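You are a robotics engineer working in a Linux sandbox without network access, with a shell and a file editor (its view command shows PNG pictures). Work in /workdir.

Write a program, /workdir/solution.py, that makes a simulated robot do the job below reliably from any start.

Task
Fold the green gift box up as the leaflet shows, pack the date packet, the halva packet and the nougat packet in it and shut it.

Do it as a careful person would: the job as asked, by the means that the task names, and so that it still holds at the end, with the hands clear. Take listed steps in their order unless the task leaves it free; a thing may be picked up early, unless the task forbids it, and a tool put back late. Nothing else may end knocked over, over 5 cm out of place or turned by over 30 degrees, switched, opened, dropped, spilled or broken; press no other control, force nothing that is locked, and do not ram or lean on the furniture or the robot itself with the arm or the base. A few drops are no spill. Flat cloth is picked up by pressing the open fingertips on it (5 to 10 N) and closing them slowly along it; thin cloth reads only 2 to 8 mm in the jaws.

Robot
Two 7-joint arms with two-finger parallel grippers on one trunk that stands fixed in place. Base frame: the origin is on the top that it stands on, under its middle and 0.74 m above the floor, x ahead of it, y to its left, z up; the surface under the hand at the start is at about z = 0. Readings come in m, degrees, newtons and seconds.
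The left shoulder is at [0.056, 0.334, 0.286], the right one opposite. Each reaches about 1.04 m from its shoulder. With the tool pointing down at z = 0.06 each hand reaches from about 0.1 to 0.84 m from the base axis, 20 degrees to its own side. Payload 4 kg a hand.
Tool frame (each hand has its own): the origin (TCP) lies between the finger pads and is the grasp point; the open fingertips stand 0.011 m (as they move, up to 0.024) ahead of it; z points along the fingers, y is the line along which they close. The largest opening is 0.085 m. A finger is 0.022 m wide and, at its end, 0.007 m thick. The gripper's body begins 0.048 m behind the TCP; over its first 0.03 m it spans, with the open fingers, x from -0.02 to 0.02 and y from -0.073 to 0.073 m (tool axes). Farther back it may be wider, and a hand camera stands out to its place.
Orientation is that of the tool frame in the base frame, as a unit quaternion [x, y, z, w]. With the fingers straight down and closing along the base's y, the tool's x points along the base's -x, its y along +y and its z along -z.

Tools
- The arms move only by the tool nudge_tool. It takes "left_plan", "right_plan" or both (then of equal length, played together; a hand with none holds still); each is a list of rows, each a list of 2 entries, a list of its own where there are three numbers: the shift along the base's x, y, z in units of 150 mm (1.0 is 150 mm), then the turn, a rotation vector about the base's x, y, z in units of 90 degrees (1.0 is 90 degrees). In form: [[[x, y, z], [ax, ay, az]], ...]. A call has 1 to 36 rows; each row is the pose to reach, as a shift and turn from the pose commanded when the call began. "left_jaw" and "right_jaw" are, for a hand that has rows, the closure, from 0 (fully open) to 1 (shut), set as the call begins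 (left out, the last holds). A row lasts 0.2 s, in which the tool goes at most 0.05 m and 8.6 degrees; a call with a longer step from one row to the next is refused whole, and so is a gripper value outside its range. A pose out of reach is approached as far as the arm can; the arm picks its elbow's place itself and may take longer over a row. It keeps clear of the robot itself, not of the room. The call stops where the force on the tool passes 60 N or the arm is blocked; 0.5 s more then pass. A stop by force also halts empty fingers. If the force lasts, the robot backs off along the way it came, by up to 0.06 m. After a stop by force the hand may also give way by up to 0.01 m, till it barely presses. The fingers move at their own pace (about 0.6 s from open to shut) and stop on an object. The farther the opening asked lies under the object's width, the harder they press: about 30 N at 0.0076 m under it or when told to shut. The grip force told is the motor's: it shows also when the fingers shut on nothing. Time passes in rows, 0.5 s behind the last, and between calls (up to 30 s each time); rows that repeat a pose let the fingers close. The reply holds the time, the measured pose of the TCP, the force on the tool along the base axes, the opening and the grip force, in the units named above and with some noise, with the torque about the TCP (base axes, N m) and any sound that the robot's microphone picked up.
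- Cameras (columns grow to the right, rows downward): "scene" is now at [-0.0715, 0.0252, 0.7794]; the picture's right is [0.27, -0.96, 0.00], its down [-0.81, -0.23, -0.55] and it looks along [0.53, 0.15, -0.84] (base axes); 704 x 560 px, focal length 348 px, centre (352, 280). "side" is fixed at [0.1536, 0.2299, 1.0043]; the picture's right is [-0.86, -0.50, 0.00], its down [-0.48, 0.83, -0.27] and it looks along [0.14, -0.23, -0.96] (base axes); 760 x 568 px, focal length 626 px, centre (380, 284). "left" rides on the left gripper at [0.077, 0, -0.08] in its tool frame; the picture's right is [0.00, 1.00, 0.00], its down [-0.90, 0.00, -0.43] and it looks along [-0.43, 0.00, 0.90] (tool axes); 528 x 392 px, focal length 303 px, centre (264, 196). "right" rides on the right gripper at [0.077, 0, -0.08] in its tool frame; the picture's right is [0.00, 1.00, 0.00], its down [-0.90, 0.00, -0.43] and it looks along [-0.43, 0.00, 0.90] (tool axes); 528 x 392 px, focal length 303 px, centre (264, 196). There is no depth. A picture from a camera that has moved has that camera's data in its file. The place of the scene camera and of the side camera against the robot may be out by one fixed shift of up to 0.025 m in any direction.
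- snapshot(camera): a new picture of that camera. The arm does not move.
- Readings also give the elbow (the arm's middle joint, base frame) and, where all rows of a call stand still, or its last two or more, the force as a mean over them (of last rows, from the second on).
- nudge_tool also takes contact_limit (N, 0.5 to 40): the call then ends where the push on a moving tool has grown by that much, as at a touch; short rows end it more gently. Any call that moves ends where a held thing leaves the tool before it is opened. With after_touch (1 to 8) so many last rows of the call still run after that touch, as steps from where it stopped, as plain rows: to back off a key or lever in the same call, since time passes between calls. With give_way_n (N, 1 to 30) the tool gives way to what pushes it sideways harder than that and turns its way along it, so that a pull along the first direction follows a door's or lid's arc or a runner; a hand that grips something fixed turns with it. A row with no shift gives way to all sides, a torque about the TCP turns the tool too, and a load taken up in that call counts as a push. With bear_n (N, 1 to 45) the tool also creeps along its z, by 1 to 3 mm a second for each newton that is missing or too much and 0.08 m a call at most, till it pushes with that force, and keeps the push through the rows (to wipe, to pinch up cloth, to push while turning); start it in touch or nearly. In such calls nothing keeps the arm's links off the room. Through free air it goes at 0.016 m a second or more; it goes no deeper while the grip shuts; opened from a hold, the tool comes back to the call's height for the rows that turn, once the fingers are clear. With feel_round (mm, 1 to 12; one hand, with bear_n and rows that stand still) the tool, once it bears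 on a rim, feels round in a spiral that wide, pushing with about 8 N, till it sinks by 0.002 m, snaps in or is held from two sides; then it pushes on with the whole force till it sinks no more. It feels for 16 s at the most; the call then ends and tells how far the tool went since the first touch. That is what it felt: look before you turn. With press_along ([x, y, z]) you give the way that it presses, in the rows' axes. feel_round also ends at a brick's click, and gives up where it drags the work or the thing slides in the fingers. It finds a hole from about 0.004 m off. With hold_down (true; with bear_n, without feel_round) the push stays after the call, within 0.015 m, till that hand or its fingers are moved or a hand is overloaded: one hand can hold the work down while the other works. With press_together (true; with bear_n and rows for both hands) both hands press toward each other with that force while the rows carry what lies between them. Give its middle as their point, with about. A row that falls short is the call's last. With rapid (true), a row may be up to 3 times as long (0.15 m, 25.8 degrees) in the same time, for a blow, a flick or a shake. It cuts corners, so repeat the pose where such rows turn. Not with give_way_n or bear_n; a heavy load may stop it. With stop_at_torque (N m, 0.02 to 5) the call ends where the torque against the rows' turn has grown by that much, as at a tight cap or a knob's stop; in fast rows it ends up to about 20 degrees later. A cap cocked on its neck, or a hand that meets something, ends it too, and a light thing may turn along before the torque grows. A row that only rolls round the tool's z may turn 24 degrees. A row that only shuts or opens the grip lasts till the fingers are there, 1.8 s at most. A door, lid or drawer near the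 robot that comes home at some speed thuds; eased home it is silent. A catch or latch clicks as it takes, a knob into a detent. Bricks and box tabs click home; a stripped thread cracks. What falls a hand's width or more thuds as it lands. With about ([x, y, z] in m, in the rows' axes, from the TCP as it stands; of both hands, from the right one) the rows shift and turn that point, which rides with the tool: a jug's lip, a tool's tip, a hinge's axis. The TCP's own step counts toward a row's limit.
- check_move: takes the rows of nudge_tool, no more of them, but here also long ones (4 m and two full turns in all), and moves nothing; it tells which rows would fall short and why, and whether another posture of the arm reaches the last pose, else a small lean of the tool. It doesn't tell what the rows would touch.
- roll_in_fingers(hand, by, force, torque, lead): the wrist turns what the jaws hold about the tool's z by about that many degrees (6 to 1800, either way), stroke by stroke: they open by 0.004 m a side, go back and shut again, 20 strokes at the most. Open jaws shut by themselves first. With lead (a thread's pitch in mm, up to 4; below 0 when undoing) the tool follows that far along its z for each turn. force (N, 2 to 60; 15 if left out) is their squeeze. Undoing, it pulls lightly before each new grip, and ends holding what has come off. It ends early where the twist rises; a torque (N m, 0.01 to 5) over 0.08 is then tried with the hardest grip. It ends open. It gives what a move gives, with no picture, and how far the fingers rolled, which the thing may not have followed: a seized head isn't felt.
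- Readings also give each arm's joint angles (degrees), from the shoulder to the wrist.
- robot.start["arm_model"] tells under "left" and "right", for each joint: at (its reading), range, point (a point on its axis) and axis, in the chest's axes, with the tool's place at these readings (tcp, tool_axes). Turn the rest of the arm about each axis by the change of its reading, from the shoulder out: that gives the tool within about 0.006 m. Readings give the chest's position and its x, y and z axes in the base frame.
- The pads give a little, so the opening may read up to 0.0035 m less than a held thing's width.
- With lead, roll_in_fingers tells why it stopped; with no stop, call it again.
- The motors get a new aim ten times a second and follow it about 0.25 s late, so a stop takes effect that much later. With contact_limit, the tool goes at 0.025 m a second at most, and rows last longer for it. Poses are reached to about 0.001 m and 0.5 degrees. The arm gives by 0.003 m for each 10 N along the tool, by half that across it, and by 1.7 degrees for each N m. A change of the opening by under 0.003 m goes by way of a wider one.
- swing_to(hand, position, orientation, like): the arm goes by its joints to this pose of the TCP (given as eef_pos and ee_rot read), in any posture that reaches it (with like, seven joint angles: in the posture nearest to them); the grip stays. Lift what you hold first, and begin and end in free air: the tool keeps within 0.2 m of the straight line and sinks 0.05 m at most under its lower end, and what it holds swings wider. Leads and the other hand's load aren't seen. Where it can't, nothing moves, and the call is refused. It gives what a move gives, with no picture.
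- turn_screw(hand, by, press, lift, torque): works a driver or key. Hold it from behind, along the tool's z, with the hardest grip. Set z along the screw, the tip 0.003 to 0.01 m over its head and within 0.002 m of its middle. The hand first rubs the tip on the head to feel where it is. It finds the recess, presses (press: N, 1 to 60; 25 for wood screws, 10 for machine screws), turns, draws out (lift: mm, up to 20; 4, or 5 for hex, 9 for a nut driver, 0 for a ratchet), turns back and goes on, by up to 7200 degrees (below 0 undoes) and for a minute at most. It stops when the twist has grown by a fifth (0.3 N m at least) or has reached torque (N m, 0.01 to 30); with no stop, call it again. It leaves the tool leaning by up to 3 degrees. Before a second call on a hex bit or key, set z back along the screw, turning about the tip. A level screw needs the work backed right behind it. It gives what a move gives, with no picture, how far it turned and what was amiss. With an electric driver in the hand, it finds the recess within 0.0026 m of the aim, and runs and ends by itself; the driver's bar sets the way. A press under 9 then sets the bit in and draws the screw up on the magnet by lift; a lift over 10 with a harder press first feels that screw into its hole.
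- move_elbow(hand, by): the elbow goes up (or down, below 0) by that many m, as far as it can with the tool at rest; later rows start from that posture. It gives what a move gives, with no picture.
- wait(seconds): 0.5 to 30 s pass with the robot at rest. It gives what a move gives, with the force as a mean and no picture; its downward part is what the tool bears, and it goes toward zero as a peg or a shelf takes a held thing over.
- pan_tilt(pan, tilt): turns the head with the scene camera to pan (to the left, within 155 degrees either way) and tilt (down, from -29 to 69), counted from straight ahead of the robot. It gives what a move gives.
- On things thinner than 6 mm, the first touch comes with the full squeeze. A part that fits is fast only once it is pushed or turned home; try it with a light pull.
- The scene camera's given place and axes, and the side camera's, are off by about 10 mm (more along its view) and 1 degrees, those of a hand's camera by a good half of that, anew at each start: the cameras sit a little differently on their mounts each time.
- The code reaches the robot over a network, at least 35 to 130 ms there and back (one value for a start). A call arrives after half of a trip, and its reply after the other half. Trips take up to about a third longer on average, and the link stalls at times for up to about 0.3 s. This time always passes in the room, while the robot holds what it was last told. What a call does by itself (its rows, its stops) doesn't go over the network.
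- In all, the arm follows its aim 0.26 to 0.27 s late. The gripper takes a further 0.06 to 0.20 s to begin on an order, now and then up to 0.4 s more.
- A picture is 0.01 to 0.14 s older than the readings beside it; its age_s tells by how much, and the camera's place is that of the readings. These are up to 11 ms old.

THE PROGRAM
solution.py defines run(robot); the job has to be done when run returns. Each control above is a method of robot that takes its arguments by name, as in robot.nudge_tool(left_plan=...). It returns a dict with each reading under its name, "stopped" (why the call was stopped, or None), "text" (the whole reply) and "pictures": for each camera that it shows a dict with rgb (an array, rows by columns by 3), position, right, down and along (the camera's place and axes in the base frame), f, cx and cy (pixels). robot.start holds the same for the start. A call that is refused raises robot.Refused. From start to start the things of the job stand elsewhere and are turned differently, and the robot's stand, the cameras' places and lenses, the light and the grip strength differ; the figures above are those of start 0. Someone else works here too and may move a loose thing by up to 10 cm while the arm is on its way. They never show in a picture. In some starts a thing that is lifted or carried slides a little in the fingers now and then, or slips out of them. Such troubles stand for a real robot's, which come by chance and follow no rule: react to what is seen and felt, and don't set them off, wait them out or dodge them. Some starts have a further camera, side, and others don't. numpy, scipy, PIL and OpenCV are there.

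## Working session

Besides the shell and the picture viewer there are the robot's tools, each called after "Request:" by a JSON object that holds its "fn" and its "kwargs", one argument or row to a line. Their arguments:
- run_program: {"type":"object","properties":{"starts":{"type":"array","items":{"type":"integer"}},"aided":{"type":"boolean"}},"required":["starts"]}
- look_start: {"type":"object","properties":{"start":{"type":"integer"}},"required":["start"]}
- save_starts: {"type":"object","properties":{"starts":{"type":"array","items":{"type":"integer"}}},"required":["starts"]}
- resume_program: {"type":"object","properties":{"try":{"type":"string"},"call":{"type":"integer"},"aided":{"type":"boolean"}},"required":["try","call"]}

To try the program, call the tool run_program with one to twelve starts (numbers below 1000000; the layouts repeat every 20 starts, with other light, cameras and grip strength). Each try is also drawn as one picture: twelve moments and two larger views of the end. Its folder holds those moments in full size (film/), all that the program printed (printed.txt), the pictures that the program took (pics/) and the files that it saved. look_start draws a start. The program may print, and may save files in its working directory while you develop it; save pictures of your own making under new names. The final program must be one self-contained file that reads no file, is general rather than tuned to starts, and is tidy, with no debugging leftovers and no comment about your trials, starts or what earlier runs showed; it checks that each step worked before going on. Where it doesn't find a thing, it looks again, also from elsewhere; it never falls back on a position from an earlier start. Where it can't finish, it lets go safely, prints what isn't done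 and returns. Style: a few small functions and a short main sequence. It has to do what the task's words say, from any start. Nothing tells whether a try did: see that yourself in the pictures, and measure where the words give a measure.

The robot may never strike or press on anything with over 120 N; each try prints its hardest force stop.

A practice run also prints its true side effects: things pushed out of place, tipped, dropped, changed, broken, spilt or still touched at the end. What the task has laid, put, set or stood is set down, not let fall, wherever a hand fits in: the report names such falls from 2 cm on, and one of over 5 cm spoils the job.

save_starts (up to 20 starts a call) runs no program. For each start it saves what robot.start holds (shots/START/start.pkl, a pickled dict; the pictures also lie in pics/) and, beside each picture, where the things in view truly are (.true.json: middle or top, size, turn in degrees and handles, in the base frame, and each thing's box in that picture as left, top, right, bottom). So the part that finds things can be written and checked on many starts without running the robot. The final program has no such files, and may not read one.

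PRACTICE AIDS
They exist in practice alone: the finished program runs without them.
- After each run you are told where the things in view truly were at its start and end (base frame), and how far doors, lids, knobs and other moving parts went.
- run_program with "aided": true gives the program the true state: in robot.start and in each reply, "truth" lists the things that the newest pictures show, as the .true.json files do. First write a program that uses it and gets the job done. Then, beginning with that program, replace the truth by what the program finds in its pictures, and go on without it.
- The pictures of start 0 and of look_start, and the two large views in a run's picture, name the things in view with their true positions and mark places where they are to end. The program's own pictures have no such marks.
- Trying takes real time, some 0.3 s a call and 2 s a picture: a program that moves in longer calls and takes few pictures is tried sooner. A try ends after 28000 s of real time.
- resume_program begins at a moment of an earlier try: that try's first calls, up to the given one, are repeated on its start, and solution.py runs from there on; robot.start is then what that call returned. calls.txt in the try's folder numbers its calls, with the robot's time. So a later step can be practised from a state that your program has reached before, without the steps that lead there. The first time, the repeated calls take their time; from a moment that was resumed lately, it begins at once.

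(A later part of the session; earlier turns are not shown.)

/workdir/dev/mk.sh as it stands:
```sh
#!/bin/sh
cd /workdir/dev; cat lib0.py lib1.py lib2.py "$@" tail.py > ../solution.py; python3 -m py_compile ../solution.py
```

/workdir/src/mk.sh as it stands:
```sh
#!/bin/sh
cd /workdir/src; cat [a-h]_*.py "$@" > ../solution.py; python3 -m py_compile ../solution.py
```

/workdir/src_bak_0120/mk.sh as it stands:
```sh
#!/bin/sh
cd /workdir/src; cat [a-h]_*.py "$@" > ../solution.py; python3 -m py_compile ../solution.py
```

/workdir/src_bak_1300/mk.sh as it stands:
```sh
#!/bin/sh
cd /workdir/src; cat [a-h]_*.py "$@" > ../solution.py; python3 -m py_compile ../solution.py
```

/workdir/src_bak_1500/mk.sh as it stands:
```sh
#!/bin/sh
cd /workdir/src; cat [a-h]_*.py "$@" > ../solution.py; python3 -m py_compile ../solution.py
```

```bash
cd /workdir/src; ./mk.sh; cd ..; cp solution.py dev/solution_v4.py; md5sum solution.py; wc -l solution.py; awk 'length>130' solution.py | wc -l; grep -n -i "truth\|pickle\|open(\|Spy\|start [0-9]\|trial\|debug" solution.py; python3 -m pyflakes solution.py 2>&1 | head; python3 -c "import solution"; grep -n "print(" solution.py
```

```text
167e3d17f7d5e4c45ada93fd648d32bd  solution.py
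1447 solution.py
0
python3.13: No module named pyflakes
1046:def footprint(packet):
1075:        away = distance_to(footprint(packet))
1088:        blocking += [packet.name for packet in free if room(distance_to(footprint(packet)), np.eye(4)[None], points)[0] < 5]
1228:        low = [footprint(packet) for packet in self.packets.values() if packet.name != name]
1258:        print(f'{trouble}; trying again')
1444:        print('The box is folded, packed and shut.')
1446:        print(f'Stopped: {trouble}. Not done: {", ".join(to_do)}.')
```

Request:
{"fn": "run_program", "kwargs": {
  "starts": [213,215,216,217,218,223,231,232,239,243,250,254]
}}

```text
start 213: the program ran to its end; ended at 1057 s after 490 calls; force stops 0; side effects: none; picture: runs/096_start213/film.png
truly, at the start (base frame, m): green gift box middle [0.352, 0.124, 0.002], turned -57.0 degrees; date packet middle [0.519, 0.42, 0.011], turned 10.0 degrees; green gift box inside top [0.355, 0.126, 0.003], turned -57.0 degrees; halva packet middle [0.555, 0.023, 0.01], turned 14.0 degrees; nougat packet middle [0.09, 0.062, 0.01], turned 14.0 degrees; green gift box right front ear middle [0.345, -0.024, 0.002], turned to -0.0 degrees (shut 90.0, open 0.0); wooden handle bar middle [0.335, -0.1, 0.007], turned 0.0 degrees; green gift box right outer wall middle [0.421, 0.017, 0.002], turned to 0.0 degrees (shut 90.0, open 0.0); green gift box right wall top middle [0.439, -0.01, 0.002], turned to 0.0 degrees (shut 90.0, open 0.0); green gift box right inner wall middle [0.456, -0.037, 0.002], turned to 0.0 degrees (shut 90.0, open 0.0); tea glass middle [0.42, -0.18, 0.038], turned 0.0 degrees; brass thumb nut middle [0.495, -0.105, 0.007], turned 0.0 degrees; green gift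 box front wall middle [0.278, 0.077, 0.002], turned to 0.0 degrees (shut 90.0, open 0.0); green gift box right back ear middle [0.49, 0.07, 0.002], turned to 0.0 degrees (shut 90.0, open 0.0); tea glass middle [0.5, -0.185, 0.038], turned 0.0 degrees; green gift box left lid wing middle [0.44, 0.311, 0.002], turned to 0.0 degrees (shut 90.0, open 0.0)
truly, at the end (base frame, m): green gift box middle [0.315, 0.144, 0.002], turned -109.0 degrees; date packet middle [0.339, 0.195, 0.014], turned -18.0 degrees; green gift box inside top [0.319, 0.143, 0.003], turned -109.0 degrees; halva packet middle [0.3, 0.09, 0.013], turned -20.0 degrees; nougat packet middle [0.32, 0.142, 0.013], turned -19.0 degrees; tea glass middle [0.422, -0.26, 0.038], turned 0.0 degrees; tea glass middle [0.42, -0.18, 0.038], turned 0.0 degrees; wooden tea carrier middle [0.29, -0.305, 0.065], turned -90.0 degrees; tea glass middle [0.42, -0.34, 0.038], turned 0.0 degrees; tea glass middle [0.502, -0.265, 0.038], turned 0.0 degrees; tea glass middle [0.5, -0.185, 0.038], turned 0.0 degrees; wooden handle bar middle [0.335, -0.1, 0.007], turned 0.0 degrees; tea glass middle [0.5, -0.345, 0.038], turned 0.0 degrees; brass thumb nut middle [0.495, -0.105, 0.007], turned 0.0 degrees; tea infuser middle [0.5, -0.427, 0.039], turned 0.0 degrees; green gift box left wall top middle [0.346, 0.234, 0.06], turned to 90.6 degrees (shut 90.0, open 0.0)
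truly, parts that move: green gift box right front ear turns from 90 (shut) to 0 (open) degrees: -0 at the start, -50.6 to 154.4 on the way, 89.5 at the end; green gift box right outer wall turns from 90 (shut) to 0 (open) degrees: 0 at the start, 0 to 90.5 on the way, 89.5 at the end; green gift box right wall top turns from 90 (shut) to 0 (open) degrees: 0 at the start, 0 to 95.6 on the way, 87.5 at the end; green gift box right inner wall turns from 90 (shut) to 0 (open) degrees: 0 at the start, 0 to 105.9 on the way, 91.8 at the end; green gift box front wall turns from 90 (shut) to 0 (open) degrees: 0 at the start, 0 to 152.5 on the way, 89.6 at the end; green gift box right back ear turns from 90 (shut) to 0 (open) degrees: 0 at the start, -42.7 to 159.6 on the way, 89.5 at the end; green gift box left lid wing turns from 90 (shut) to 0 (open) degrees: 0 at the start, 0 to 155.1 on the way, 91.8 at the end; green gift box back wall turns from 90 (shut) to 0 (open) degrees: -0 at the start, -0 to 150.4 on the way, 84.7 at the end
the date packet is not in the fingers; trying again
the date packet is not where it was; trying again
The box is folded, packed and shut.

start 215: the program ran to its end; ended at 925 s after 433 calls; force stops 0; side effects: none; picture: runs/096_start215/film.png
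truly, at the start (base frame, m): green gift box middle [0.278, 0.127, 0.002], turned -63.0 degrees; date packet middle [0.567, 0.296, 0.011], turned -81.0 degrees; green gift box inside top [0.281, 0.128, 0.003], turned -63.0 degrees; halva packet middle [0.463, -0.099, 0.01], turned -60.0 degrees; nougat packet middle [0.149, -0.113, 0.01], turned -170.0 degrees; green gift box right inner wall middle [0.364, -0.044, 0.002], turned to 0.0 degrees (shut 90.0, open 0.0); green gift box right back ear middle [0.41, 0.058, 0.002], turned to 0.0 degrees (shut 90.0, open 0.0); green gift box right wall top middle [0.35, -0.016, 0.002], turned to 0.0 degrees (shut 90.0, open 0.0); green gift box right outer wall middle [0.335, 0.013, 0.002], turned to -0.0 degrees (shut 90.0, open 0.0); box leaflet middle [0.701, 0.033, 0.143], turned -94.0 degrees; green gift box right lid wing middle [0.483, 0.109, 0.002], turned to 0.0 degrees (shut 90.0, open 0.0); brass thumb nut middle [0.495, -0.205, 0.007], turned 0.0 degrees; green gift box tuck flap middle [0.507, 0.243, 0.002], turned to -0.0 degrees (shut 90.0, open 0.0); green gift box left lid wing middle [0.386, 0.303, 0.002], turned to 0.0 degrees (shut 90.0, open 0.0); wooden handle bar middle [0.335, -0.2, 0.007], turned 0.0 degrees; green gift box right front ear middle [0.255, -0.021, 0.002], turned to -0.0 degrees (shut 90.0, open 0.0)
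truly, at the end (base frame, m): green gift box middle [0.316, 0.08, 0.002], turned -98.0 degrees; date packet middle [0.331, 0.13, 0.014], turned 173.0 degrees; green gift box inside top [0.32, 0.08, 0.003], turned -98.0 degrees; halva packet middle [0.315, 0.037, 0.013], turned 171.0 degrees; nougat packet middle [0.32, 0.077, 0.013], turned 171.0 degrees; tea glass middle [0.42, -0.28, 0.038], turned 0.0 degrees; wooden handle bar middle [0.335, -0.2, 0.007], turned 0.0 degrees; tea glass middle [0.422, -0.36, 0.038], turned 0.0 degrees; tea glass middle [0.5, -0.285, 0.038], turned 0.0 degrees; wooden tea carrier middle [0.29, -0.405, 0.065], turned -90.0 degrees; brass thumb nut middle [0.495, -0.205, 0.007], turned 0.0 degrees; tea glass middle [0.502, -0.365, 0.038], turned 0.0 degrees; tea glass middle [0.42, -0.44, 0.038], turned 0.0 degrees; green gift box right wall top middle [0.302, -0.014, 0.059], turned to 91.1 degrees (shut 90.0, open 0.0); green gift box right back ear middle [0.337, -0.019, 0.031], turned to 89.5 degrees (shut 90.0, open 0.0); green gift box right outer wall middle [0.302, -0.017, 0.031], turned to 89.5 degrees (shut 90.0, open 0.0)
truly, parts that move: green gift box right inner wall turns from 90 (shut) to 0 (open) degrees: 0 at the start, 0 to 96.5 on the way, 88.2 at the end; green gift box right back ear turns from 90 (shut) to 0 (open) degrees: 0 at the start, -54.5 to 157.5 on the way, 89.5 at the end; green gift box right wall top turns from 90 (shut) to 0 (open) degrees: 0 at the start, 0 to 98.2 on the way, 91.1 at the end; green gift box right outer wall turns from 90 (shut) to 0 (open) degrees: -0 at the start, -0 to 90.4 on the way, 89.5 at the end; green gift box right lid wing turns from 90 (shut) to 0 (open) degrees: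 0 at the start, -0.1 to 154.5 on the way, 91.7 at the end; green gift box tuck flap turns from 90 (shut) to 0 (open) degrees: -0 at the start, -0 to 114.1 on the way, 82.3 at the end; green gift box left lid wing turns from 90 (shut) to 0 (open) degrees: 0 at the start, 0 to 155.9 on the way, 92.6 at the end; green gift box right front ear turns from 90 (shut) to 0 (open) degrees: -0 at the start, -58.2 to 154.3 on the way, 89.5 at the end
the nougat packet is not in the fingers; trying again
The box is folded, packed and shut.

start 216: the program ran to its end; ended at 1006 s after 471 calls; force stops 0; side effects: none; picture: runs/096_start216/film.png
truly, at the start (base frame, m): green gift box middle [0.297, 0.141, 0.002], turned -99.0 degrees; date packet middle [0.477, 0.322, 0.011], turned 157.0 degrees; green gift box inside top [0.301, 0.14, 0.003], turned -99.0 degrees; halva packet middle [0.465, -0.127, 0.01], turned 126.0 degrees; nougat packet middle [0.137, -0.078, 0.01], turned 40.0 degrees; green gift box right lid wing middle [0.454, 0.007, 0.002], turned to 0.0 degrees (shut 90.0, open 0.0); green gift box right back ear middle [0.364, 0.008, 0.002], turned to 0.0 degrees (shut 90.0, open 0.0); brass thumb nut middle [0.495, -0.205, 0.007], turned 0.0 degrees; green gift box lid middle [0.47, 0.114, 0.002], turned to -0.0 degrees (shut 90.0, open 0.0); wooden handle bar middle [0.335, -0.2, 0.007], turned 0.0 degrees; green gift box tuck flap middle [0.551, 0.101, 0.002], turned to -0.0 degrees (shut 90.0, open 0.0); tea glass middle [0.42, -0.28, 0.038], turned 0.0 degrees; green gift box right wall top middle [0.273, -0.017, 0.002], turned to 0.0 degrees (shut 90.0, open 0.0); green gift box right inner wall middle [0.268, -0.049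, 0.002], turned to 0.0 degrees (shut 90.0, open 0.0); green gift box right outer wall middle [0.278, 0.015, 0.002], turned to -0.0 degrees (shut 90.0, open 0.0); tea glass middle [0.5, -0.285, 0.038], turned 0.0 degrees
truly, at the end (base frame, m): green gift box middle [0.33, 0.098, 0.002], turned -108.0 degrees; date packet middle [0.352, 0.148, 0.014], turned 163.0 degrees; green gift box inside top [0.334, 0.097, 0.003], turned -108.0 degrees; halva packet middle [0.318, 0.044, 0.013], turned 161.0 degrees; nougat packet middle [0.336, 0.095, 0.013], turned -17.0 degrees; tea glass middle [0.42, -0.28, 0.038], turned 0.0 degrees; wooden handle bar middle [0.335, -0.2, 0.007], turned 0.0 degrees; tea glass middle [0.422, -0.36, 0.038], turned 0.0 degrees; tea glass middle [0.5, -0.285, 0.038], turned 0.0 degrees; wooden tea carrier middle [0.29, -0.405, 0.065], turned -90.0 degrees; brass thumb nut middle [0.495, -0.205, 0.007], turned 0.0 degrees; tea glass middle [0.502, -0.365, 0.038], turned 0.0 degrees; tea glass middle [0.42, -0.44, 0.038], turned 0.0 degrees; green gift box right wall top middle [0.301, 0.007, 0.06], turned to 90.3 degrees (shut 90.0, open 0.0); green gift box right back ear middle [0.335, -0.003, 0.031], turned to 89.5 degrees (shut 90.0, open 0.0); green gift box right outer wall middle [0.3, 0.004, 0.031], turned to 89.5 degrees (shut 90.0, open 0.0)
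truly, parts that move: green gift box right lid wing turns from 90 (shut) to 0 (open) degrees: 0 at the start, 0 to 157.6 on the way, 93.4 at the end; green gift box right back ear turns from 90 (shut) to 0 (open) degrees: 0 at the start, -52.2 to 159.6 on the way, 89.5 at the end; green gift box lid turns from 90 (shut) to 0 (open) degrees: -0 at the start, -73.8 to 96.3 on the way, 96.2 at the end; green gift box tuck flap turns from 90 (shut) to 0 (open) degrees: -0 at the start, -0 to 114.1 on the way, 82.7 at the end; green gift box right wall top turns from 90 (shut) to 0 (open) degrees: 0 at the start, 0 to 99 on the way, 90.3 at the end; green gift box right inner wall turns from 90 (shut) to 0 (open) degrees: 0 at the start, 0 to 98.5 on the way, 89 at the end; green gift box right outer wall turns from 90 (shut) to 0 (open) degrees: -0 at the start, -0 to 90.5 on the way, 89.5 at the end; green gift box left inner wall turns from 90 (shut) to 0 (open) degrees: 0 at the start, 0 to 93.9 on the way, 87.4 at the end
the halva packet is not in the fingers; trying again
The box is folded, packed and shut.

start 217: the program ran to its end; ended at 1037 s after 465 calls; force stops 0; side effects: none; picture: runs/096_start217/film.png
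truly, at the start (base frame, m): green gift box middle [0.266, 0.274, 0.002], turned -114.0 degrees; date packet middle [0.45, 0.43, 0.011], turned 69.0 degrees; green gift box inside top [0.27, 0.272, 0.003], turned -114.0 degrees; halva packet middle [0.461, 0.016, 0.01], turned -36.0 degrees; nougat packet middle [0.211, -0.045, 0.01], turned 178.0 degrees; green gift box right lid wing middle [0.383, 0.103, 0.002], turned to 0.0 degrees (shut 90.0, open 0.0); green gift box right back ear middle [0.296, 0.128, 0.002], turned to 0.0 degrees (shut 90.0, open 0.0); brass thumb nut middle [0.445, -0.105, 0.007], turned 0.0 degrees; wooden handle bar middle [0.285, -0.1, 0.007], turned 0.0 degrees; green gift box left inner wall middle [0.344, 0.449, 0.002], turned to 0.0 degrees (shut 90.0, open 0.0); tea glass middle [0.37, -0.18, 0.038], turned 0.0 degrees; green gift box left wall top middle [0.331, 0.42, 0.002], turned to 0.0 degrees (shut 90.0, open 0.0); tea glass middle [0.45, -0.185, 0.038], turned 0.0 degrees; green gift box lid middle [0.426, 0.203, 0.002], turned to -0.0 degrees (shut 90.0, open 0.0); green gift box tuck flap middle [0.501, 0.169, 0.002], turned to -0.0 degrees (shut 90.0, open 0.0); green gift box left back ear middle [0.395, 0.349, 0.002], turned to 0.0 degrees (shut 90.0, open 0.0)
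truly, at the end (base frame, m): green gift box middle [0.314, 0.123, 0.002], turned -100.0 degrees; date packet middle [0.327, 0.177, 0.014], turned -9.0 degrees; green gift box inside top [0.318, 0.122, 0.003], turned -100.0 degrees; halva packet middle [0.309, 0.067, 0.013], turned 169.0 degrees; nougat packet middle [0.319, 0.123, 0.013], turned 170.0 degrees; tea glass middle [0.372, -0.26, 0.038], turned 0.0 degrees; tea glass middle [0.37, -0.18, 0.038], turned 0.0 degrees; tea glass middle [0.37, -0.34, 0.038], turned 0.0 degrees; tea glass middle [0.452, -0.265, 0.038], turned 0.0 degrees; tea glass middle [0.45, -0.185, 0.038], turned 0.0 degrees; wooden tea carrier middle [0.24, -0.305, 0.065], turned -90.0 degrees; tea glass middle [0.45, -0.345, 0.038], turned 0.0 degrees; wooden handle bar middle [0.285, -0.1, 0.007], turned 0.0 degrees; tea infuser middle [0.45, -0.427, 0.039], turned 0.0 degrees; brass thumb nut middle [0.445, -0.105, 0.007], turned 0.0 degrees; green gift box right wall top middle [0.297, 0.029, 0.059], turned to 91.2 degrees (shut 90.0, open 0.0)
truly, parts that move: green gift box right lid wing turns from 90 (shut) to 0 (open) degrees: 0 at the start, -0.1 to 156.4 on the way, 92.1 at the end; green gift box right back ear turns from 90 (shut) to 0 (open) degrees: 0 at the start, -54.4 to 155.7 on the way, 89.5 at the end; green gift box left inner wall turns from 90 (shut) to 0 (open) degrees: 0 at the start, 0 to 97.5 on the way, 87.7 at the end; green gift box left wall top turns from 90 (shut) to 0 (open) degrees: 0 at the start, 0 to 99 on the way, 91.6 at the end; green gift box lid turns from 90 (shut) to 0 (open) degrees: -0 at the start, -74.1 to 95.3 on the way, 95.3 at the end; green gift box tuck flap turns from 90 (shut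) to 0 (open) degrees: -0 at the start, -0 to 113.1 on the way, 83.8 at the end; green gift box left back ear turns from 90 (shut) to 0 (open) degrees: 0 at the start, -54.4 to 159.8 on the way, 89.5 at the end; green gift box left outer wall turns from 90 (shut) to 0 (open) degrees: -0 at the start, -0 to 90.4 on the way, 89.5 at the end
the nougat packet is not in the fingers; trying again
The box is folded, packed and shut.

start 218: the program ran to its end; ended at 1030 s after 444 calls; force stops 0; side effects: none; picture: runs/096_start218/film.png
truly, at the start (base frame, m): green gift box middle [0.262, 0.147, 0.002], turned -62.0 degrees; date packet middle [0.489, 0.378, 0.011], turned 0.0 degrees; green gift box inside top [0.266, 0.149, 0.003], turned -62.0 degrees; halva packet middle [0.485, -0.01, 0.01], turned -5.0 degrees; nougat packet middle [0.45, -0.085, 0.01], turned -12.0 degrees; brass thumb nut middle [0.495, -0.155, 0.007], turned 0.0 degrees; green gift box right inner wall middle [0.351, -0.022, 0.002], turned to 0.0 degrees (shut 90.0, open 0.0); tea glass middle [0.42, -0.23, 0.038], turned 0.0 degrees; green gift box right wall top middle [0.337, 0.006, 0.002], turned to 0.0 degrees (shut 90.0, open 0.0); tea glass middle [0.5, -0.235, 0.038], turned 0.0 degrees; green gift box right back ear middle [0.395, 0.08, 0.002], turned to 0.0 degrees (shut 90.0, open 0.0); wooden handle bar middle [0.335, -0.15, 0.007], turned 0.0 degrees; green gift box right outer wall middle [0.322, 0.034, 0.002], turned to -0.0 degrees (shut 90.0, open 0.0); green gift box left lid wing middle [0.368, 0.325, 0.002], turned to 0.0 degrees (shut 90.0, open 0.0); green gift box right lid wing middle [0.468, 0.133, 0.002], turned to 0.0 degrees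 (shut 90.0, open 0.0); green gift box tuck flap middle [0.49, 0.267, 0.002], turned to -0.0 degrees (shut 90.0, open 0.0)
truly, at the end (base frame, m): green gift box middle [0.314, 0.12, 0.002], turned -100.0 degrees; date packet middle [0.328, 0.169, 0.014], turned -9.0 degrees; green gift box inside top [0.318, 0.119, 0.003], turned -100.0 degrees; halva packet middle [0.307, 0.069, 0.013], turned -11.0 degrees; nougat packet middle [0.316, 0.118, 0.013], turned 169.0 degrees; tea glass middle [0.42, -0.23, 0.038], turned 0.0 degrees; tea glass middle [0.422, -0.31, 0.038], turned 0.0 degrees; wooden tea carrier middle [0.29, -0.355, 0.065], turned -90.0 degrees; wooden handle bar middle [0.335, -0.15, 0.007], turned 0.0 degrees; tea glass middle [0.42, -0.39, 0.038], turned 0.0 degrees; tea glass middle [0.5, -0.235, 0.038], turned 0.0 degrees; tea glass middle [0.502, -0.315, 0.038], turned 0.0 degrees; brass thumb nut middle [0.495, -0.155, 0.007], turned 0.0 degrees; tea glass middle [0.5, -0.395, 0.038], turned 0.0 degrees; green gift box right wall top middle [0.297, 0.026, 0.059], turned to 91.7 degrees (shut 90.0, open 0.0); green gift box right back ear middle [0.331, 0.02, 0.031], turned to 89.5 degrees (shut 90.0, open 0.0)
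truly, parts that move: green gift box right inner wall turns from 90 (shut) to 0 (open) degrees: 0 at the start, 0 to 98.2 on the way, 87.6 at the end; green gift box right wall top turns from 90 (shut) to 0 (open) degrees: 0 at the start, 0 to 98.8 on the way, 91.7 at the end; green gift box right back ear turns from 90 (shut) to 0 (open) degrees: 0 at the start, -55.8 to 155.5 on the way, 89.5 at the end; green gift box right outer wall turns from 90 (shut) to 0 (open) degrees: -0 at the start, -0 to 90.4 on the way, 89.5 at the end; green gift box left lid wing turns from 90 (shut) to 0 (open) degrees: 0 at the start, 0 to 156 on the way, 91.2 at the end; green gift box right lid wing turns from 90 (shut) to 0 (open) degrees: 0 at the start, 0 to 156.6 on the way, 92.9 at the end; green gift box tuck flap turns from 90 (shut) to 0 (open) degrees: -0 at the start, -0 to 112.3 on the way, 83.4 at the end; green gift box left back ear turns from 90 (shut) to 0 (open) degrees: 0 at the start, -55.8 to 153.3 on the way, 89.5 at the end
The box is folded, packed and shut.

start 223: the program ran to its end; ended at 973 s after 439 calls; force stops 0; side effects: none; picture: runs/096_start223/film.png
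truly, at the start (base frame, m): green gift box middle [0.285, 0.133, 0.002], turned -82.0 degrees; date packet middle [0.495, 0.336, 0.011], turned 30.0 degrees; green gift box inside top [0.289, 0.134, 0.003], turned -82.0 degrees; halva packet middle [0.447, -0.074, 0.01], turned -169.0 degrees; nougat packet middle [0.128, -0.094, 0.01], turned 32.0 degrees; green gift box right inner wall middle [0.311, -0.057, 0.002], turned to 0.0 degrees (shut 90.0, open 0.0); green gift box right back ear middle [0.387, 0.025, 0.002], turned to 0.0 degrees (shut 90.0, open 0.0); green gift box right wall top middle [0.307, -0.025, 0.002], turned to 0.0 degrees (shut 90.0, open 0.0); green gift box right outer wall middle [0.302, 0.007, 0.002], turned to -0.0 degrees (shut 90.0, open 0.0); green gift box left lid wing middle [0.445, 0.264, 0.002], turned to 0.0 degrees (shut 90.0, open 0.0); green gift box right lid wing middle [0.474, 0.049, 0.002], turned to 0.0 degrees (shut 90.0, open 0.0); green gift box left back ear middle [0.355, 0.265, 0.002], turned to 0.0 degrees (shut 90.0, open 0.0); wooden handle bar middle [0.335, -0.2, 0.007], turned 0.0 degrees; green gift box right front ear middle [0.216, 0.002, 0.002], turned to -0.0 degrees (shut 90.0, open 0.0); green gift box left inner wall middle [0.26, 0.323, 0.002], turned to 0.0 degrees (shut 90.0, open 0.0); green gift box back wall middle [0.373, 0.145, 0.002], turned to -0.0 degrees (shut 90.0, open 0.0)
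truly, at the end (base frame, m): green gift box middle [0.315, 0.079, 0.002], turned -98.0 degrees; date packet middle [0.329, 0.134, 0.014], turned -7.0 degrees; green gift box inside top [0.319, 0.079, 0.003], turned -98.0 degrees; halva packet middle [0.314, 0.02, 0.013], turned 171.0 degrees; nougat packet middle [0.321, 0.076, 0.013], turned -8.0 degrees; tea glass middle [0.42, -0.28, 0.038], turned 0.0 degrees; wooden handle bar middle [0.335, -0.2, 0.007], turned 0.0 degrees; tea glass middle [0.422, -0.36, 0.038], turned 0.0 degrees; tea glass middle [0.5, -0.285, 0.038], turned 0.0 degrees; wooden tea carrier middle [0.29, -0.405, 0.065], turned -90.0 degrees; brass thumb nut middle [0.495, -0.205, 0.007], turned 0.0 degrees; tea glass middle [0.502, -0.365, 0.038], turned 0.0 degrees; tea glass middle [0.42, -0.44, 0.038], turned 0.0 degrees; green gift box right wall top middle [0.301, -0.015, 0.06], turned to 90.2 degrees (shut 90.0, open 0.0); green gift box right back ear middle [0.336, -0.02, 0.031], turned to 89.5 degrees (shut 90.0, open 0.0); green gift box right outer wall middle [0.3, -0.018, 0.031], turned to 89.5 degrees (shut 90.0, open 0.0)
truly, parts that move: green gift box right inner wall turns from 90 (shut) to 0 (open) degrees: 0 at the start, 0 to 109.1 on the way, 89.1 at the end; green gift box right back ear turns from 90 (shut) to 0 (open) degrees: 0 at the start, -50.2 to 159 on the way, 89.5 at the end; green gift box right wall top turns from 90 (shut) to 0 (open) degrees: 0 at the start, 0 to 98.1 on the way, 90.2 at the end; green gift box right outer wall turns from 90 (shut) to 0 (open) degrees: -0 at the start, -0 to 90.5 on the way, 89.5 at the end; green gift box left lid wing turns from 90 (shut) to 0 (open) degrees: 0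 at the start, -0.3 to 157.1 on the way, 92.7 at the end; green gift box right lid wing turns from 90 (shut) to 0 (open) degrees: 0 at the start, -0.4 to 154.5 on the way, 91.4 at the end; green gift box left back ear turns from 90 (shut) to 0 (open) degrees: 0 at the start, -50.2 to 155.9 on the way, 89.5 at the end; green gift box right front ear turns from 90 (shut) to 0 (open) degrees: -0 at the start, -47.7 to 155.5 on the way, 89.5 at the end
The box is folded, packed and shut.

start 231: the program ran to its end; ended at 718 s after 296 calls; force stops 0; side effects: none; picture: runs/096_start231/film.png
truly, at the start (base frame, m): green gift box middle [0.312, 0.048, 0.002], turned -87.0 degrees; date packet middle [0.45, 0.331, 0.011], turned -91.0 degrees; green gift box inside top [0.316, 0.048, 0.003], turned -87.0 degrees; halva packet middle [0.443, -0.114, 0.01], turned 66.0 degrees; nougat packet middle [0.071, -0.116, 0.01], turned 41.0 degrees; green gift box left lid wing middle [0.481, 0.166, 0.002], turned to 0.0 degrees (shut 90.0, open 0.0); green gift box left back ear middle [0.392, 0.174, 0.002], turned to 0.0 degrees (shut 90.0, open 0.0); green gift box left inner wall middle [0.301, 0.24, 0.002], turned to 0.0 degrees (shut 90.0, open 0.0); green gift box left wall top middle [0.303, 0.208, 0.002], turned to 0.0 degrees (shut 90.0, open 0.0); box leaflet middle [0.711, 0.099, 0.143], turned -90.0 degrees; green gift box left outer wall middle [0.305, 0.175, 0.002], turned to -0.0 degrees (shut 90.0, open 0.0); green gift box right back ear middle [0.405, -0.068, 0.002], turned to 0.0 degrees (shut 90.0, open 0.0); green gift box right lid wing middle [0.493, -0.051, 0.002], turned to 0.0 degrees (shut 90.0, open 0.0); brass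 thumb nut middle [0.495, -0.205, 0.007], turned 0.0 degrees; tea glass middle [0.42, -0.28, 0.038], turned 0.0 degrees; green gift box lid middle [0.486, 0.057, 0.002], turned to -0.0 degrees (shut 90.0, open 0.0)
truly, at the end (base frame, m): green gift box middle [0.33, 0.102, 0.002], turned -90.0 degrees; date packet middle [0.45, 0.331, 0.011], turned -91.0 degrees; green gift box inside top [0.334, 0.102, 0.003], turned -90.0 degrees; halva packet middle [0.089, 0.18, 0.01], turned 29.0 degrees; nougat packet middle [0.071, -0.116, 0.01], turned 41.0 degrees; tea glass middle [0.42, -0.28, 0.038], turned 0.0 degrees; wooden handle bar middle [0.335, -0.2, 0.007], turned 0.0 degrees; tea glass middle [0.422, -0.36, 0.038], turned 0.0 degrees; tea glass middle [0.5, -0.285, 0.038], turned 0.0 degrees; wooden tea carrier middle [0.29, -0.405, 0.065], turned -90.0 degrees; green gift box right wall top middle [0.33, -0.033, 0.05], turned to 33.5 degrees (shut 90.0, open 0.0); brass thumb nut middle [0.495, -0.205, 0.007], turned 0.0 degrees; tea glass middle [0.502, -0.365, 0.038], turned 0.0 degrees; tea glass middle [0.42, -0.44, 0.038], turned 0.0 degrees; green gift box right lid wing middle [0.438, -0.007, 0.101], turned to -0.0 degrees (shut 90.0, open 0.0); green gift box right inner wall middle [0.33, -0.007, 0.065], turned to 72.3 degrees (shut 90.0, open 0.0)
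truly, parts that move: green gift box left lid wing turns from 90 (shut) to 0 (open) degrees: 0 at the start, 0 to 0 on the way, 0 at the end; green gift box left back ear turns from 90 (shut) to 0 (open) degrees: 0 at the start, -30.1 to 155.1 on the way, 89.1 at the end; green gift box left inner wall turns from 90 (shut) to 0 (open) degrees: 0 at the start, 0 to 0 on the way, -0 at the end; green gift box left wall top turns from 90 (shut) to 0 (open) degrees: 0 at the start, 0 to 0 on the way, -0 at the end; green gift box left outer wall turns from 90 (shut) to 0 (open) degrees: -0 at the start, -0 to 1.1 on the way, 0.6 at the end; green gift box right back ear turns from 90 (shut) to 0 (open) degrees: 0 at the start, -30.1 to 155.5 on the way, 88.7 at the end; green gift box right lid wing turns from 90 (shut) to 0 (open) degrees: 0 at the start, 0 to 0 on the way, -0 at the end; green gift box lid turns from 90 (shut) to 0 (open) degrees: -0 at the start, -68.1 to 12.4 on the way, -35.9 at the end
Stopped: the card does not stay folded. Not done: fold the right side, fold the left side, fold the left wing, fold the right wing, fold the flap, pack the date packet, pack the halva packet, pack the nougat packet, shut the lid.

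start 232: the program ran to its end; ended at 1049 s after 475 calls; force stops 0; side effects: none; picture: runs/096_start232/film.png
truly, at the start (base frame, m): green gift box middle [0.315, 0.125, 0.002], turned -89.0 degrees; date packet middle [0.535, 0.292, 0.011], turned -35.0 degrees; green gift box inside top [0.319, 0.125, 0.003], turned -89.0 degrees; halva packet middle [0.517, -0.131, 0.01], turned -180.0 degrees; nougat packet middle [0.112, -0.018, 0.01], turned 16.0 degrees; green gift box left back ear middle [0.4, 0.247, 0.002], turned to 0.0 degrees (shut 90.0, open 0.0); green gift box left lid wing middle [0.489, 0.236, 0.002], turned to 0.0 degrees (shut 90.0, open 0.0); green gift box left inner wall middle [0.313, 0.317, 0.002], turned to 0.0 degrees (shut 90.0, open 0.0); green gift box left wall top middle [0.313, 0.285, 0.002], turned to 0.0 degrees (shut 90.0, open 0.0); green gift box left outer wall middle [0.314, 0.253, 0.002], turned to -0.0 degrees (shut 90.0, open 0.0); green gift box back wall middle [0.403, 0.126, 0.002], turned to -0.0 degrees (shut 90.0, open 0.0); green gift box lid middle [0.49, 0.128, 0.002], turned to -0.0 degrees (shut 90.0, open 0.0); green gift box right back ear middle [0.404, 0.005, 0.002], turned to 0.0 degrees (shut 90.0, open 0.0); green gift box right lid wing middle [0.492, 0.019, 0.002], turned to 0.0 degrees (shut 90.0, open 0.0); brass thumb nut middle [0.495, -0.205, 0.007], turned 0.0 degrees; green gift box left front ear middle [0.227, 0.245, 0.002], turned to -0.0 degrees (shut 90.0, open 0.0)
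truly, at the end (base frame, m): green gift box middle [0.36, 0.101, 0.002], turned -108.0 degrees; date packet middle [0.381, 0.153, 0.014], turned 163.0 degrees; green gift box inside top [0.364, 0.099, 0.003], turned -108.0 degrees; halva packet middle [0.348, 0.046, 0.013], turned 162.0 degrees; nougat packet middle [0.365, 0.098, 0.013], turned 163.0 degrees; tea glass middle [0.42, -0.28, 0.038], turned 0.0 degrees; wooden handle bar middle [0.335, -0.2, 0.007], turned 0.0 degrees; tea glass middle [0.422, -0.36, 0.038], turned 0.0 degrees; tea glass middle [0.5, -0.285, 0.038], turned 0.0 degrees; wooden tea carrier middle [0.29, -0.405, 0.065], turned -90.0 degrees; brass thumb nut middle [0.495, -0.205, 0.007], turned 0.0 degrees; tea glass middle [0.502, -0.365, 0.038], turned 0.0 degrees; tea glass middle [0.42, -0.44, 0.038], turned 0.0 degrees; green gift box right wall top middle [0.331, 0.01, 0.06], turned to 90.2 degrees (shut 90.0, open 0.0); green gift box right back ear middle [0.365, -0.001, 0.031], turned to 89.5 degrees (shut 90.0, open 0.0); tea glass middle [0.5, -0.445, 0.038], turned 0.0 degrees
truly, parts that move: green gift box left back ear turns from 90 (shut) to 0 (open) degrees: 0 at the start, -53.9 to 156.9 on the way, 89.5 at the end; green gift box left lid wing turns from 90 (shut) to 0 (open) degrees: 0 at the start, -0.2 to 156.4 on the way, 92.6 at the end; green gift box left inner wall turns from 90 (shut) to 0 (open) degrees: 0 at the start, 0 to 96.2 on the way, 88 at the end; green gift box left wall top turns from 90 (shut) to 0 (open) degrees: 0 at the start, 0 to 99 on the way, 91.3 at the end; green gift box left outer wall turns from 90 (shut) to 0 (open) degrees: -0 at the start, -0 to 90.4 on the way, 89.5 at the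 end; green gift box back wall turns from 90 (shut) to 0 (open) degrees: -0 at the start, -0 to 153.4 on the way, 84.9 at the end; green gift box lid turns from 90 (shut) to 0 (open) degrees: -0 at the start, -73.8 to 97.4 on the way, 97.4 at the end; green gift box right back ear turns from 90 (shut) to 0 (open) degrees: 0 at the start, -53.9 to 155.9 on the way, 89.5 at the end
the date packet is not in the fingers; trying again
The box is folded, packed and shut.

start 239: the program ran to its end; ended at 910 s after 407 calls; force stops 0; side effects: none; picture: runs/096_start239/film.png
truly, at the start (base frame, m): green gift box middle [0.325, 0.076, 0.002], turned -101.0 degrees; date packet middle [0.524, 0.32, 0.011], turned 23.0 degrees; green gift box inside top [0.329, 0.075, 0.003], turned -101.0 degrees; halva packet middle [0.538, -0.119, 0.01], turned -51.0 degrees; nougat packet middle [0.098, -0.124, 0.01], turned 121.0 degrees; green gift box left back ear middle [0.433, 0.178, 0.002], turned to 0.0 degrees (shut 90.0, open 0.0); green gift box left wall top middle [0.356, 0.232, 0.002], turned to 0.0 degrees (shut 90.0, open 0.0); green gift box left outer wall middle [0.349, 0.201, 0.002], turned to -0.0 degrees (shut 90.0, open 0.0); green gift box left inner wall middle [0.362, 0.264, 0.002], turned to 0.0 degrees (shut 90.0, open 0.0); green gift box left lid wing middle [0.518, 0.148, 0.002], turned to 0.0 degrees (shut 90.0, open 0.0); green gift box left front ear middle [0.263, 0.211, 0.002], turned to -0.0 degrees (shut 90.0, open 0.0); green gift box back wall middle [0.411, 0.059, 0.002], turned to -0.0 degrees (shut 90.0, open 0.0); green gift box right back ear middle [0.386, -0.06, 0.002], turned to 0.0 degrees (shut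 90.0, open 0.0); green gift box right outer wall middle [0.3, -0.049, 0.002], turned to -0.0 degrees (shut 90.0, open 0.0); green gift box right wall top middle [0.294, -0.081, 0.002], turned to 0.0 degrees (shut 90.0, open 0.0); green gift box lid middle [0.496, 0.042, 0.002], turned to -0.0 degrees (shut 90.0, open 0.0)
truly, at the end (base frame, m): green gift box middle [0.331, 0.06, 0.002], turned -99.0 degrees; date packet middle [0.344, 0.114, 0.014], turned -8.0 degrees; green gift box inside top [0.335, 0.06, 0.003], turned -99.0 degrees; halva packet middle [0.326, 0.001, 0.013], turned -9.0 degrees; nougat packet middle [0.334, 0.057, 0.013], turned -9.0 degrees; tea glass middle [0.42, -0.28, 0.038], turned 0.0 degrees; wooden handle bar middle [0.335, -0.2, 0.007], turned 0.0 degrees; tea glass middle [0.422, -0.36, 0.038], turned 0.0 degrees; tea glass middle [0.5, -0.285, 0.038], turned 0.0 degrees; wooden tea carrier middle [0.29, -0.405, 0.065], turned -90.0 degrees; green gift box right wall top middle [0.316, -0.034, 0.059], turned to 91.6 degrees (shut 90.0, open 0.0); brass thumb nut middle [0.495, -0.205, 0.007], turned 0.0 degrees; tea glass middle [0.502, -0.365, 0.038], turned 0.0 degrees; tea glass middle [0.42, -0.44, 0.038], turned 0.0 degrees; green gift box right back ear middle [0.351, -0.039, 0.031], turned to 89.5 degrees (shut 90.0, open 0.0); green gift box right outer wall middle [0.316, -0.037, 0.031], turned to 89.5 degrees (shut 90.0, open 0.0)
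truly, parts that move: green gift box left back ear turns from 90 (shut) to 0 (open) degrees: 0 at the start, -53 to 157 on the way, 89.5 at the end; green gift box left wall top turns from 90 (shut) to 0 (open) degrees: 0 at the start, 0 to 98.6 on the way, 90.7 at the end; green gift box left outer wall turns from 90 (shut) to 0 (open) degrees: -0 at the start, -0 to 90.4 on the way, 89.5 at the end; green gift box left inner wall turns from 90 (shut) to 0 (open) degrees: 0 at the start, 0 to 109.2 on the way, 88.6 at the end; green gift box left lid wing turns from 90 (shut) to 0 (open) degrees: 0 at the start, -0.2 to 153.9 on the way, 91.1 at the end; green gift box left front ear turns from 90 (shut) to 0 (open) degrees: -0 at the start, -46.7 to 157 on the way, 89.5 at the end; green gift box back wall turns from 90 (shut) to 0 (open) degrees: -0 at the start, -0 to 153.2 on the way, 85.2 at the end; green gift box right back ear turns from 90 (shut) to 0 (open) degrees: 0 at the start, -53 to 154.3 on the way, 89.5 at the end
The box is folded, packed and shut.

start 243: the program ran to its end; ended at 995 s after 438 calls; force stops 0; side effects: none; picture: runs/096_start243/film.png
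truly, at the start (base frame, m): green gift box middle [0.285, 0.133, 0.002], turned -82.0 degrees; date packet middle [0.495, 0.336, 0.011], turned 30.0 degrees; green gift box inside top [0.289, 0.134, 0.003], turned -82.0 degrees; halva packet middle [0.447, -0.074, 0.01], turned -169.0 degrees; nougat packet middle [0.128, -0.094, 0.01], turned 32.0 degrees; green gift box right back ear middle [0.387, 0.025, 0.002], turned to 0.0 degrees (shut 90.0, open 0.0); green gift box right lid wing middle [0.474, 0.049, 0.002], turned to 0.0 degrees (shut 90.0, open 0.0); brass thumb nut middle [0.495, -0.205, 0.007], turned 0.0 degrees; green gift box left lid wing middle [0.445, 0.264, 0.002], turned to 0.0 degrees (shut 90.0, open 0.0); green gift box right inner wall middle [0.311, -0.057, 0.002], turned to 0.0 degrees (shut 90.0, open 0.0); green gift box right wall top middle [0.307, -0.025, 0.002], turned to 0.0 degrees (shut 90.0, open 0.0); green gift box right outer wall middle [0.302, 0.007, 0.002], turned to -0.0 degrees (shut 90.0, open 0.0); wooden handle bar middle [0.335, -0.2, 0.007], turned 0.0 degrees; tea glass middle [0.42, -0.28, 0.038], turned 0.0 degrees; tea glass middle [0.5, -0.285, 0.038], turned 0.0 degrees; green gift box left back ear middle [0.355, 0.265, 0.002], turned to 0.0 degrees (shut 90.0, open 0.0)
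truly, at the end (base frame, m): green gift box middle [0.33, 0.1, 0.002], turned -108.0 degrees; date packet middle [0.352, 0.152, 0.014], turned -17.0 degrees; green gift box inside top [0.334, 0.098, 0.003], turned -108.0 degrees; halva packet middle [0.318, 0.043, 0.013], turned 161.0 degrees; nougat packet middle [0.333, 0.096, 0.013], turned -18.0 degrees; tea glass middle [0.42, -0.28, 0.038], turned 0.0 degrees; wooden handle bar middle [0.335, -0.2, 0.007], turned 0.0 degrees; tea glass middle [0.422, -0.36, 0.038], turned 0.0 degrees; tea glass middle [0.5, -0.285, 0.038], turned 0.0 degrees; wooden tea carrier middle [0.29, -0.405, 0.065], turned -90.0 degrees; brass thumb nut middle [0.495, -0.205, 0.007], turned 0.0 degrees; tea glass middle [0.502, -0.365, 0.038], turned 0.0 degrees; tea glass middle [0.42, -0.44, 0.038], turned 0.0 degrees; green gift box right wall top middle [0.3, 0.009, 0.06], turned to 90.4 degrees (shut 90.0, open 0.0); green gift box right back ear middle [0.334, -0.002, 0.031], turned to 89.5 degrees (shut 90.0, open 0.0); tea glass middle [0.5, -0.445, 0.038], turned 0.0 degrees
truly, parts that move: green gift box right back ear turns from 90 (shut) to 0 (open) degrees: 0 at the start, -52.1 to 157.6 on the way, 89.5 at the end; green gift box right lid wing turns from 90 (shut) to 0 (open) degrees: 0 at the start, 0 to 156.1 on the way, 92.6 at the end; green gift box left lid wing turns from 90 (shut) to 0 (open) degrees: 0 at the start, -0.3 to 155.6 on the way, 91.5 at the end; green gift box right inner wall turns from 90 (shut) to 0 (open) degrees: 0 at the start, 0 to 97.3 on the way, 88.9 at the end; green gift box right wall top turns from 90 (shut) to 0 (open) degrees: 0 at the start, 0 to 98.8 on the way, 90.4 at the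 end; green gift box right outer wall turns from 90 (shut) to 0 (open) degrees: -0 at the start, -0 to 90.4 on the way, 89.5 at the end; green gift box left back ear turns from 90 (shut) to 0 (open) degrees: 0 at the start, -52.1 to 157.5 on the way, 89.5 at the end; green gift box left inner wall turns from 90 (shut) to 0 (open) degrees: 0 at the start, 0 to 109.5 on the way, 87.9 at the end
The box is folded, packed and shut.

start 250: the program ran to its end; ended at 949 s after 423 calls; force stops 0; side effects: none; picture: runs/096_start250/film.png
truly, at the start (base frame, m): green gift box middle [0.25, 0.214, 0.002], turned -110.0 degrees; date packet middle [0.534, 0.384, 0.011], turned 102.0 degrees; green gift box inside top [0.254, 0.212, 0.003], turned -110.0 degrees; halva packet middle [0.413, -0.046, 0.01], turned -104.0 degrees; nougat packet middle [0.153, -0.043, 0.01], turned 163.0 degrees; green gift box left inner wall middle [0.314, 0.394, 0.002], turned to 0.0 degrees (shut 90.0, open 0.0); green gift box right lid wing middle [0.379, 0.053, 0.002], turned to 0.0 degrees (shut 90.0, open 0.0); green gift box left wall top middle [0.303, 0.364, 0.002], turned to 0.0 degrees (shut 90.0, open 0.0); green gift box right back ear middle [0.291, 0.071, 0.002], turned to 0.0 degrees (shut 90.0, open 0.0); green gift box lid middle [0.414, 0.155, 0.002], turned to -0.0 degrees (shut 90.0, open 0.0); green gift box left back ear middle [0.372, 0.299, 0.002], turned to 0.0 degrees (shut 90.0, open 0.0); green gift box left outer wall middle [0.292, 0.334, 0.002], turned to -0.0 degrees (shut 90.0, open 0.0); green gift box tuck flap middle [0.492, 0.128, 0.002], turned to -0.0 degrees (shut 90.0, open 0.0); green gift box back wall middle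 [0.333, 0.184, 0.002], turned to -0.0 degrees (shut 90.0, open 0.0); green gift box right outer wall middle [0.207, 0.093, 0.002], turned to -0.0 degrees (shut 90.0, open 0.0); green gift box left lid wing middle [0.452, 0.257, 0.002], turned to 0.0 degrees (shut 90.0, open 0.0)
truly, at the end (base frame, m): green gift box middle [0.3, 0.142, 0.002], turned -108.0 degrees; date packet middle [0.319, 0.193, 0.014], turned -16.0 degrees; green gift box inside top [0.304, 0.141, 0.003], turned -108.0 degrees; halva packet middle [0.289, 0.102, 0.013], turned 161.0 degrees; nougat packet middle [0.303, 0.141, 0.013], turned -17.0 degrees; tea glass middle [0.37, -0.23, 0.038], turned 0.0 degrees; tea glass middle [0.372, -0.31, 0.038], turned 0.0 degrees; tea glass middle [0.45, -0.235, 0.038], turned 0.0 degrees; tea glass middle [0.452, -0.315, 0.038], turned 0.0 degrees; tea glass middle [0.37, -0.39, 0.038], turned 0.0 degrees; wooden handle bar middle [0.285, -0.15, 0.007], turned 0.0 degrees; wooden tea carrier middle [0.24, -0.355, 0.065], turned -90.0 degrees; brass thumb nut middle [0.445, -0.155, 0.007], turned 0.0 degrees; tea glass middle [0.45, -0.395, 0.038], turned 0.0 degrees; tea infuser middle [0.45, -0.477, 0.039], turned 0.0 degrees; green gift box left wall top middle [0.329, 0.233, 0.059], turned to 91.4 degrees (shut 90.0, open 0.0)
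truly, parts that move: green gift box left inner wall turns from 90 (shut) to 0 (open) degrees: 0 at the start, 0 to 100.3 on the way, 87.9 at the end; green gift box right lid wing turns from 90 (shut) to 0 (open) degrees: 0 at the start, 0 to 154.7 on the way, 90.3 at the end; green gift box left wall top turns from 90 (shut) to 0 (open) degrees: 0 at the start, 0 to 98.2 on the way, 91.4 at the end; green gift box right back ear turns from 90 (shut) to 0 (open) degrees: 0 at the start, -54.4 to 158 on the way, 89.5 at the end; green gift box lid turns from 90 (shut) to 0 (open) degrees: -0 at the start, -74.4 to 97.2 on the way, 97.1 at the end; green gift box left back ear turns from 90 (shut) to 0 (open) degrees: 0 at the start, -54.4 to 155.4 on the way, 89.5 at the end; green gift box left outer wall turns from 90 (shut) to 0 (open) degrees: -0 at the start, -0 to 90.4 on the way, 89.5 at the end; green gift box tuck flap turns from 90 (shut) to 0 (open) degrees: -0 at the start, -0 to 110.7 on the way, 81.7 at the end
The box is folded, packed and shut.

start 254: the program ran to its end; ended at 1067 s after 468 calls; force stops 0; side effects: none; picture: runs/096_start254/film.png
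truly, at the start (base frame, m): green gift box middle [0.325, 0.358, 0.002], turned -116.0 degrees; date packet middle [0.579, 0.53, 0.011], turned -105.0 degrees; green gift box inside top [0.329, 0.356, 0.003], turned -116.0 degrees; halva packet middle [0.445, 0.074, 0.01], turned -142.0 degrees; nougat packet middle [0.064, 0.185, 0.01], turned 134.0 degrees; tea glass middle [0.42, -0.08, 0.038], turned 0.0 degrees; wooden handle bar middle [0.335, 0.0, 0.007], turned 0.0 degrees; tea glass middle [0.5, -0.085, 0.038], turned 0.0 degrees; brass thumb nut middle [0.495, -0.005, 0.007], turned 0.0 degrees; tea glass middle [0.422, -0.16, 0.038], turned 0.0 degrees; tea glass middle [0.502, -0.165, 0.038], turned 0.0 degrees; green gift box right lid wing middle [0.434, 0.183, 0.002], turned to 0.0 degrees (shut 90.0, open 0.0); green gift box right back ear middle [0.349, 0.211, 0.002], turned to 0.0 degrees (shut 90.0, open 0.0); wooden tea carrier middle [0.29, -0.205, 0.065], turned -90.0 degrees; green gift box left inner wall middle [0.411, 0.53, 0.002], turned to 0.0 degrees (shut 90.0, open 0.0); tea glass middle [0.42, -0.24, 0.038], turned 0.0 degrees
truly, at the end (base frame, m): green gift box middle [0.285, 0.178, 0.002], turned -108.0 degrees; date packet middle [0.306, 0.23, 0.014], turned 163.0 degrees; green gift box inside top [0.289, 0.177, 0.003], turned -108.0 degrees; halva packet middle [0.274, 0.129, 0.013], turned 162.0 degrees; nougat packet middle [0.29, 0.176, 0.013], turned -18.0 degrees; tea glass middle [0.42, -0.24, 0.038], turned 0.0 degrees; wooden tea carrier middle [0.29, -0.205, 0.065], turned -90.0 degrees; tea glass middle [0.422, -0.16, 0.038], turned 0.0 degrees; tea glass middle [0.5, -0.245, 0.038], turned 0.0 degrees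; green tin middle [0.322, -0.42, 0.029], turned -86.0 degrees; tea infuser middle [0.5, -0.327, 0.039], turned 0.0 degrees; tea glass middle [0.502, -0.165, 0.038], turned 0.0 degrees; tea glass middle [0.42, -0.08, 0.038], turned 0.0 degrees; blue tin middle [0.24, -0.42, 0.029], turned -95.0 degrees; green gift box left wall top middle [0.314, 0.269, 0.059], turned to 91.4 degrees (shut 90.0, open 0.0); tea glass middle [0.5, -0.085, 0.038], turned 0.0 degrees
truly, parts that move: green gift box right lid wing turns from 90 (shut) to 0 (open) degrees: 0 at the start, 0 to 152.9 on the way, 90.2 at the end; green gift box right back ear turns from 90 (shut) to 0 (open) degrees: 0 at the start, -50.2 to 158.6 on the way, 89.5 at the end; green gift box left inner wall turns from 90 (shut) to 0 (open) degrees: 0 at the start, 0 to 95.5 on the way, 87.9 at the end; green gift box left front ear turns from 90 (shut) to 0 (open) degrees: -0 at the start, -56.4 to 155.3 on the way, 89.5 at the end; green gift box left wall top turns from 90 (shut) to 0 (open) degrees: 0 at the start, 0 to 98.4 on the way, 91.4 at the end; green gift box left outer wall turns from 90 (shut) to 0 (open) degrees: -0 at the start, -0 to 90.4 on the way, 89.5 at the end; green gift box left back ear turns from 90 (shut) to 0 (open) degrees: 0 at the start, -50.2 to 156.9 on the way, 89.5 at the end; green gift box back wall turns from 90 (shut) to 0 (open) degrees: -0 at the start, -0 to 152.4 on the way, 84.8 at the end
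the halva packet is not in the fingers; trying again
The box is folded, packed and shut.
```

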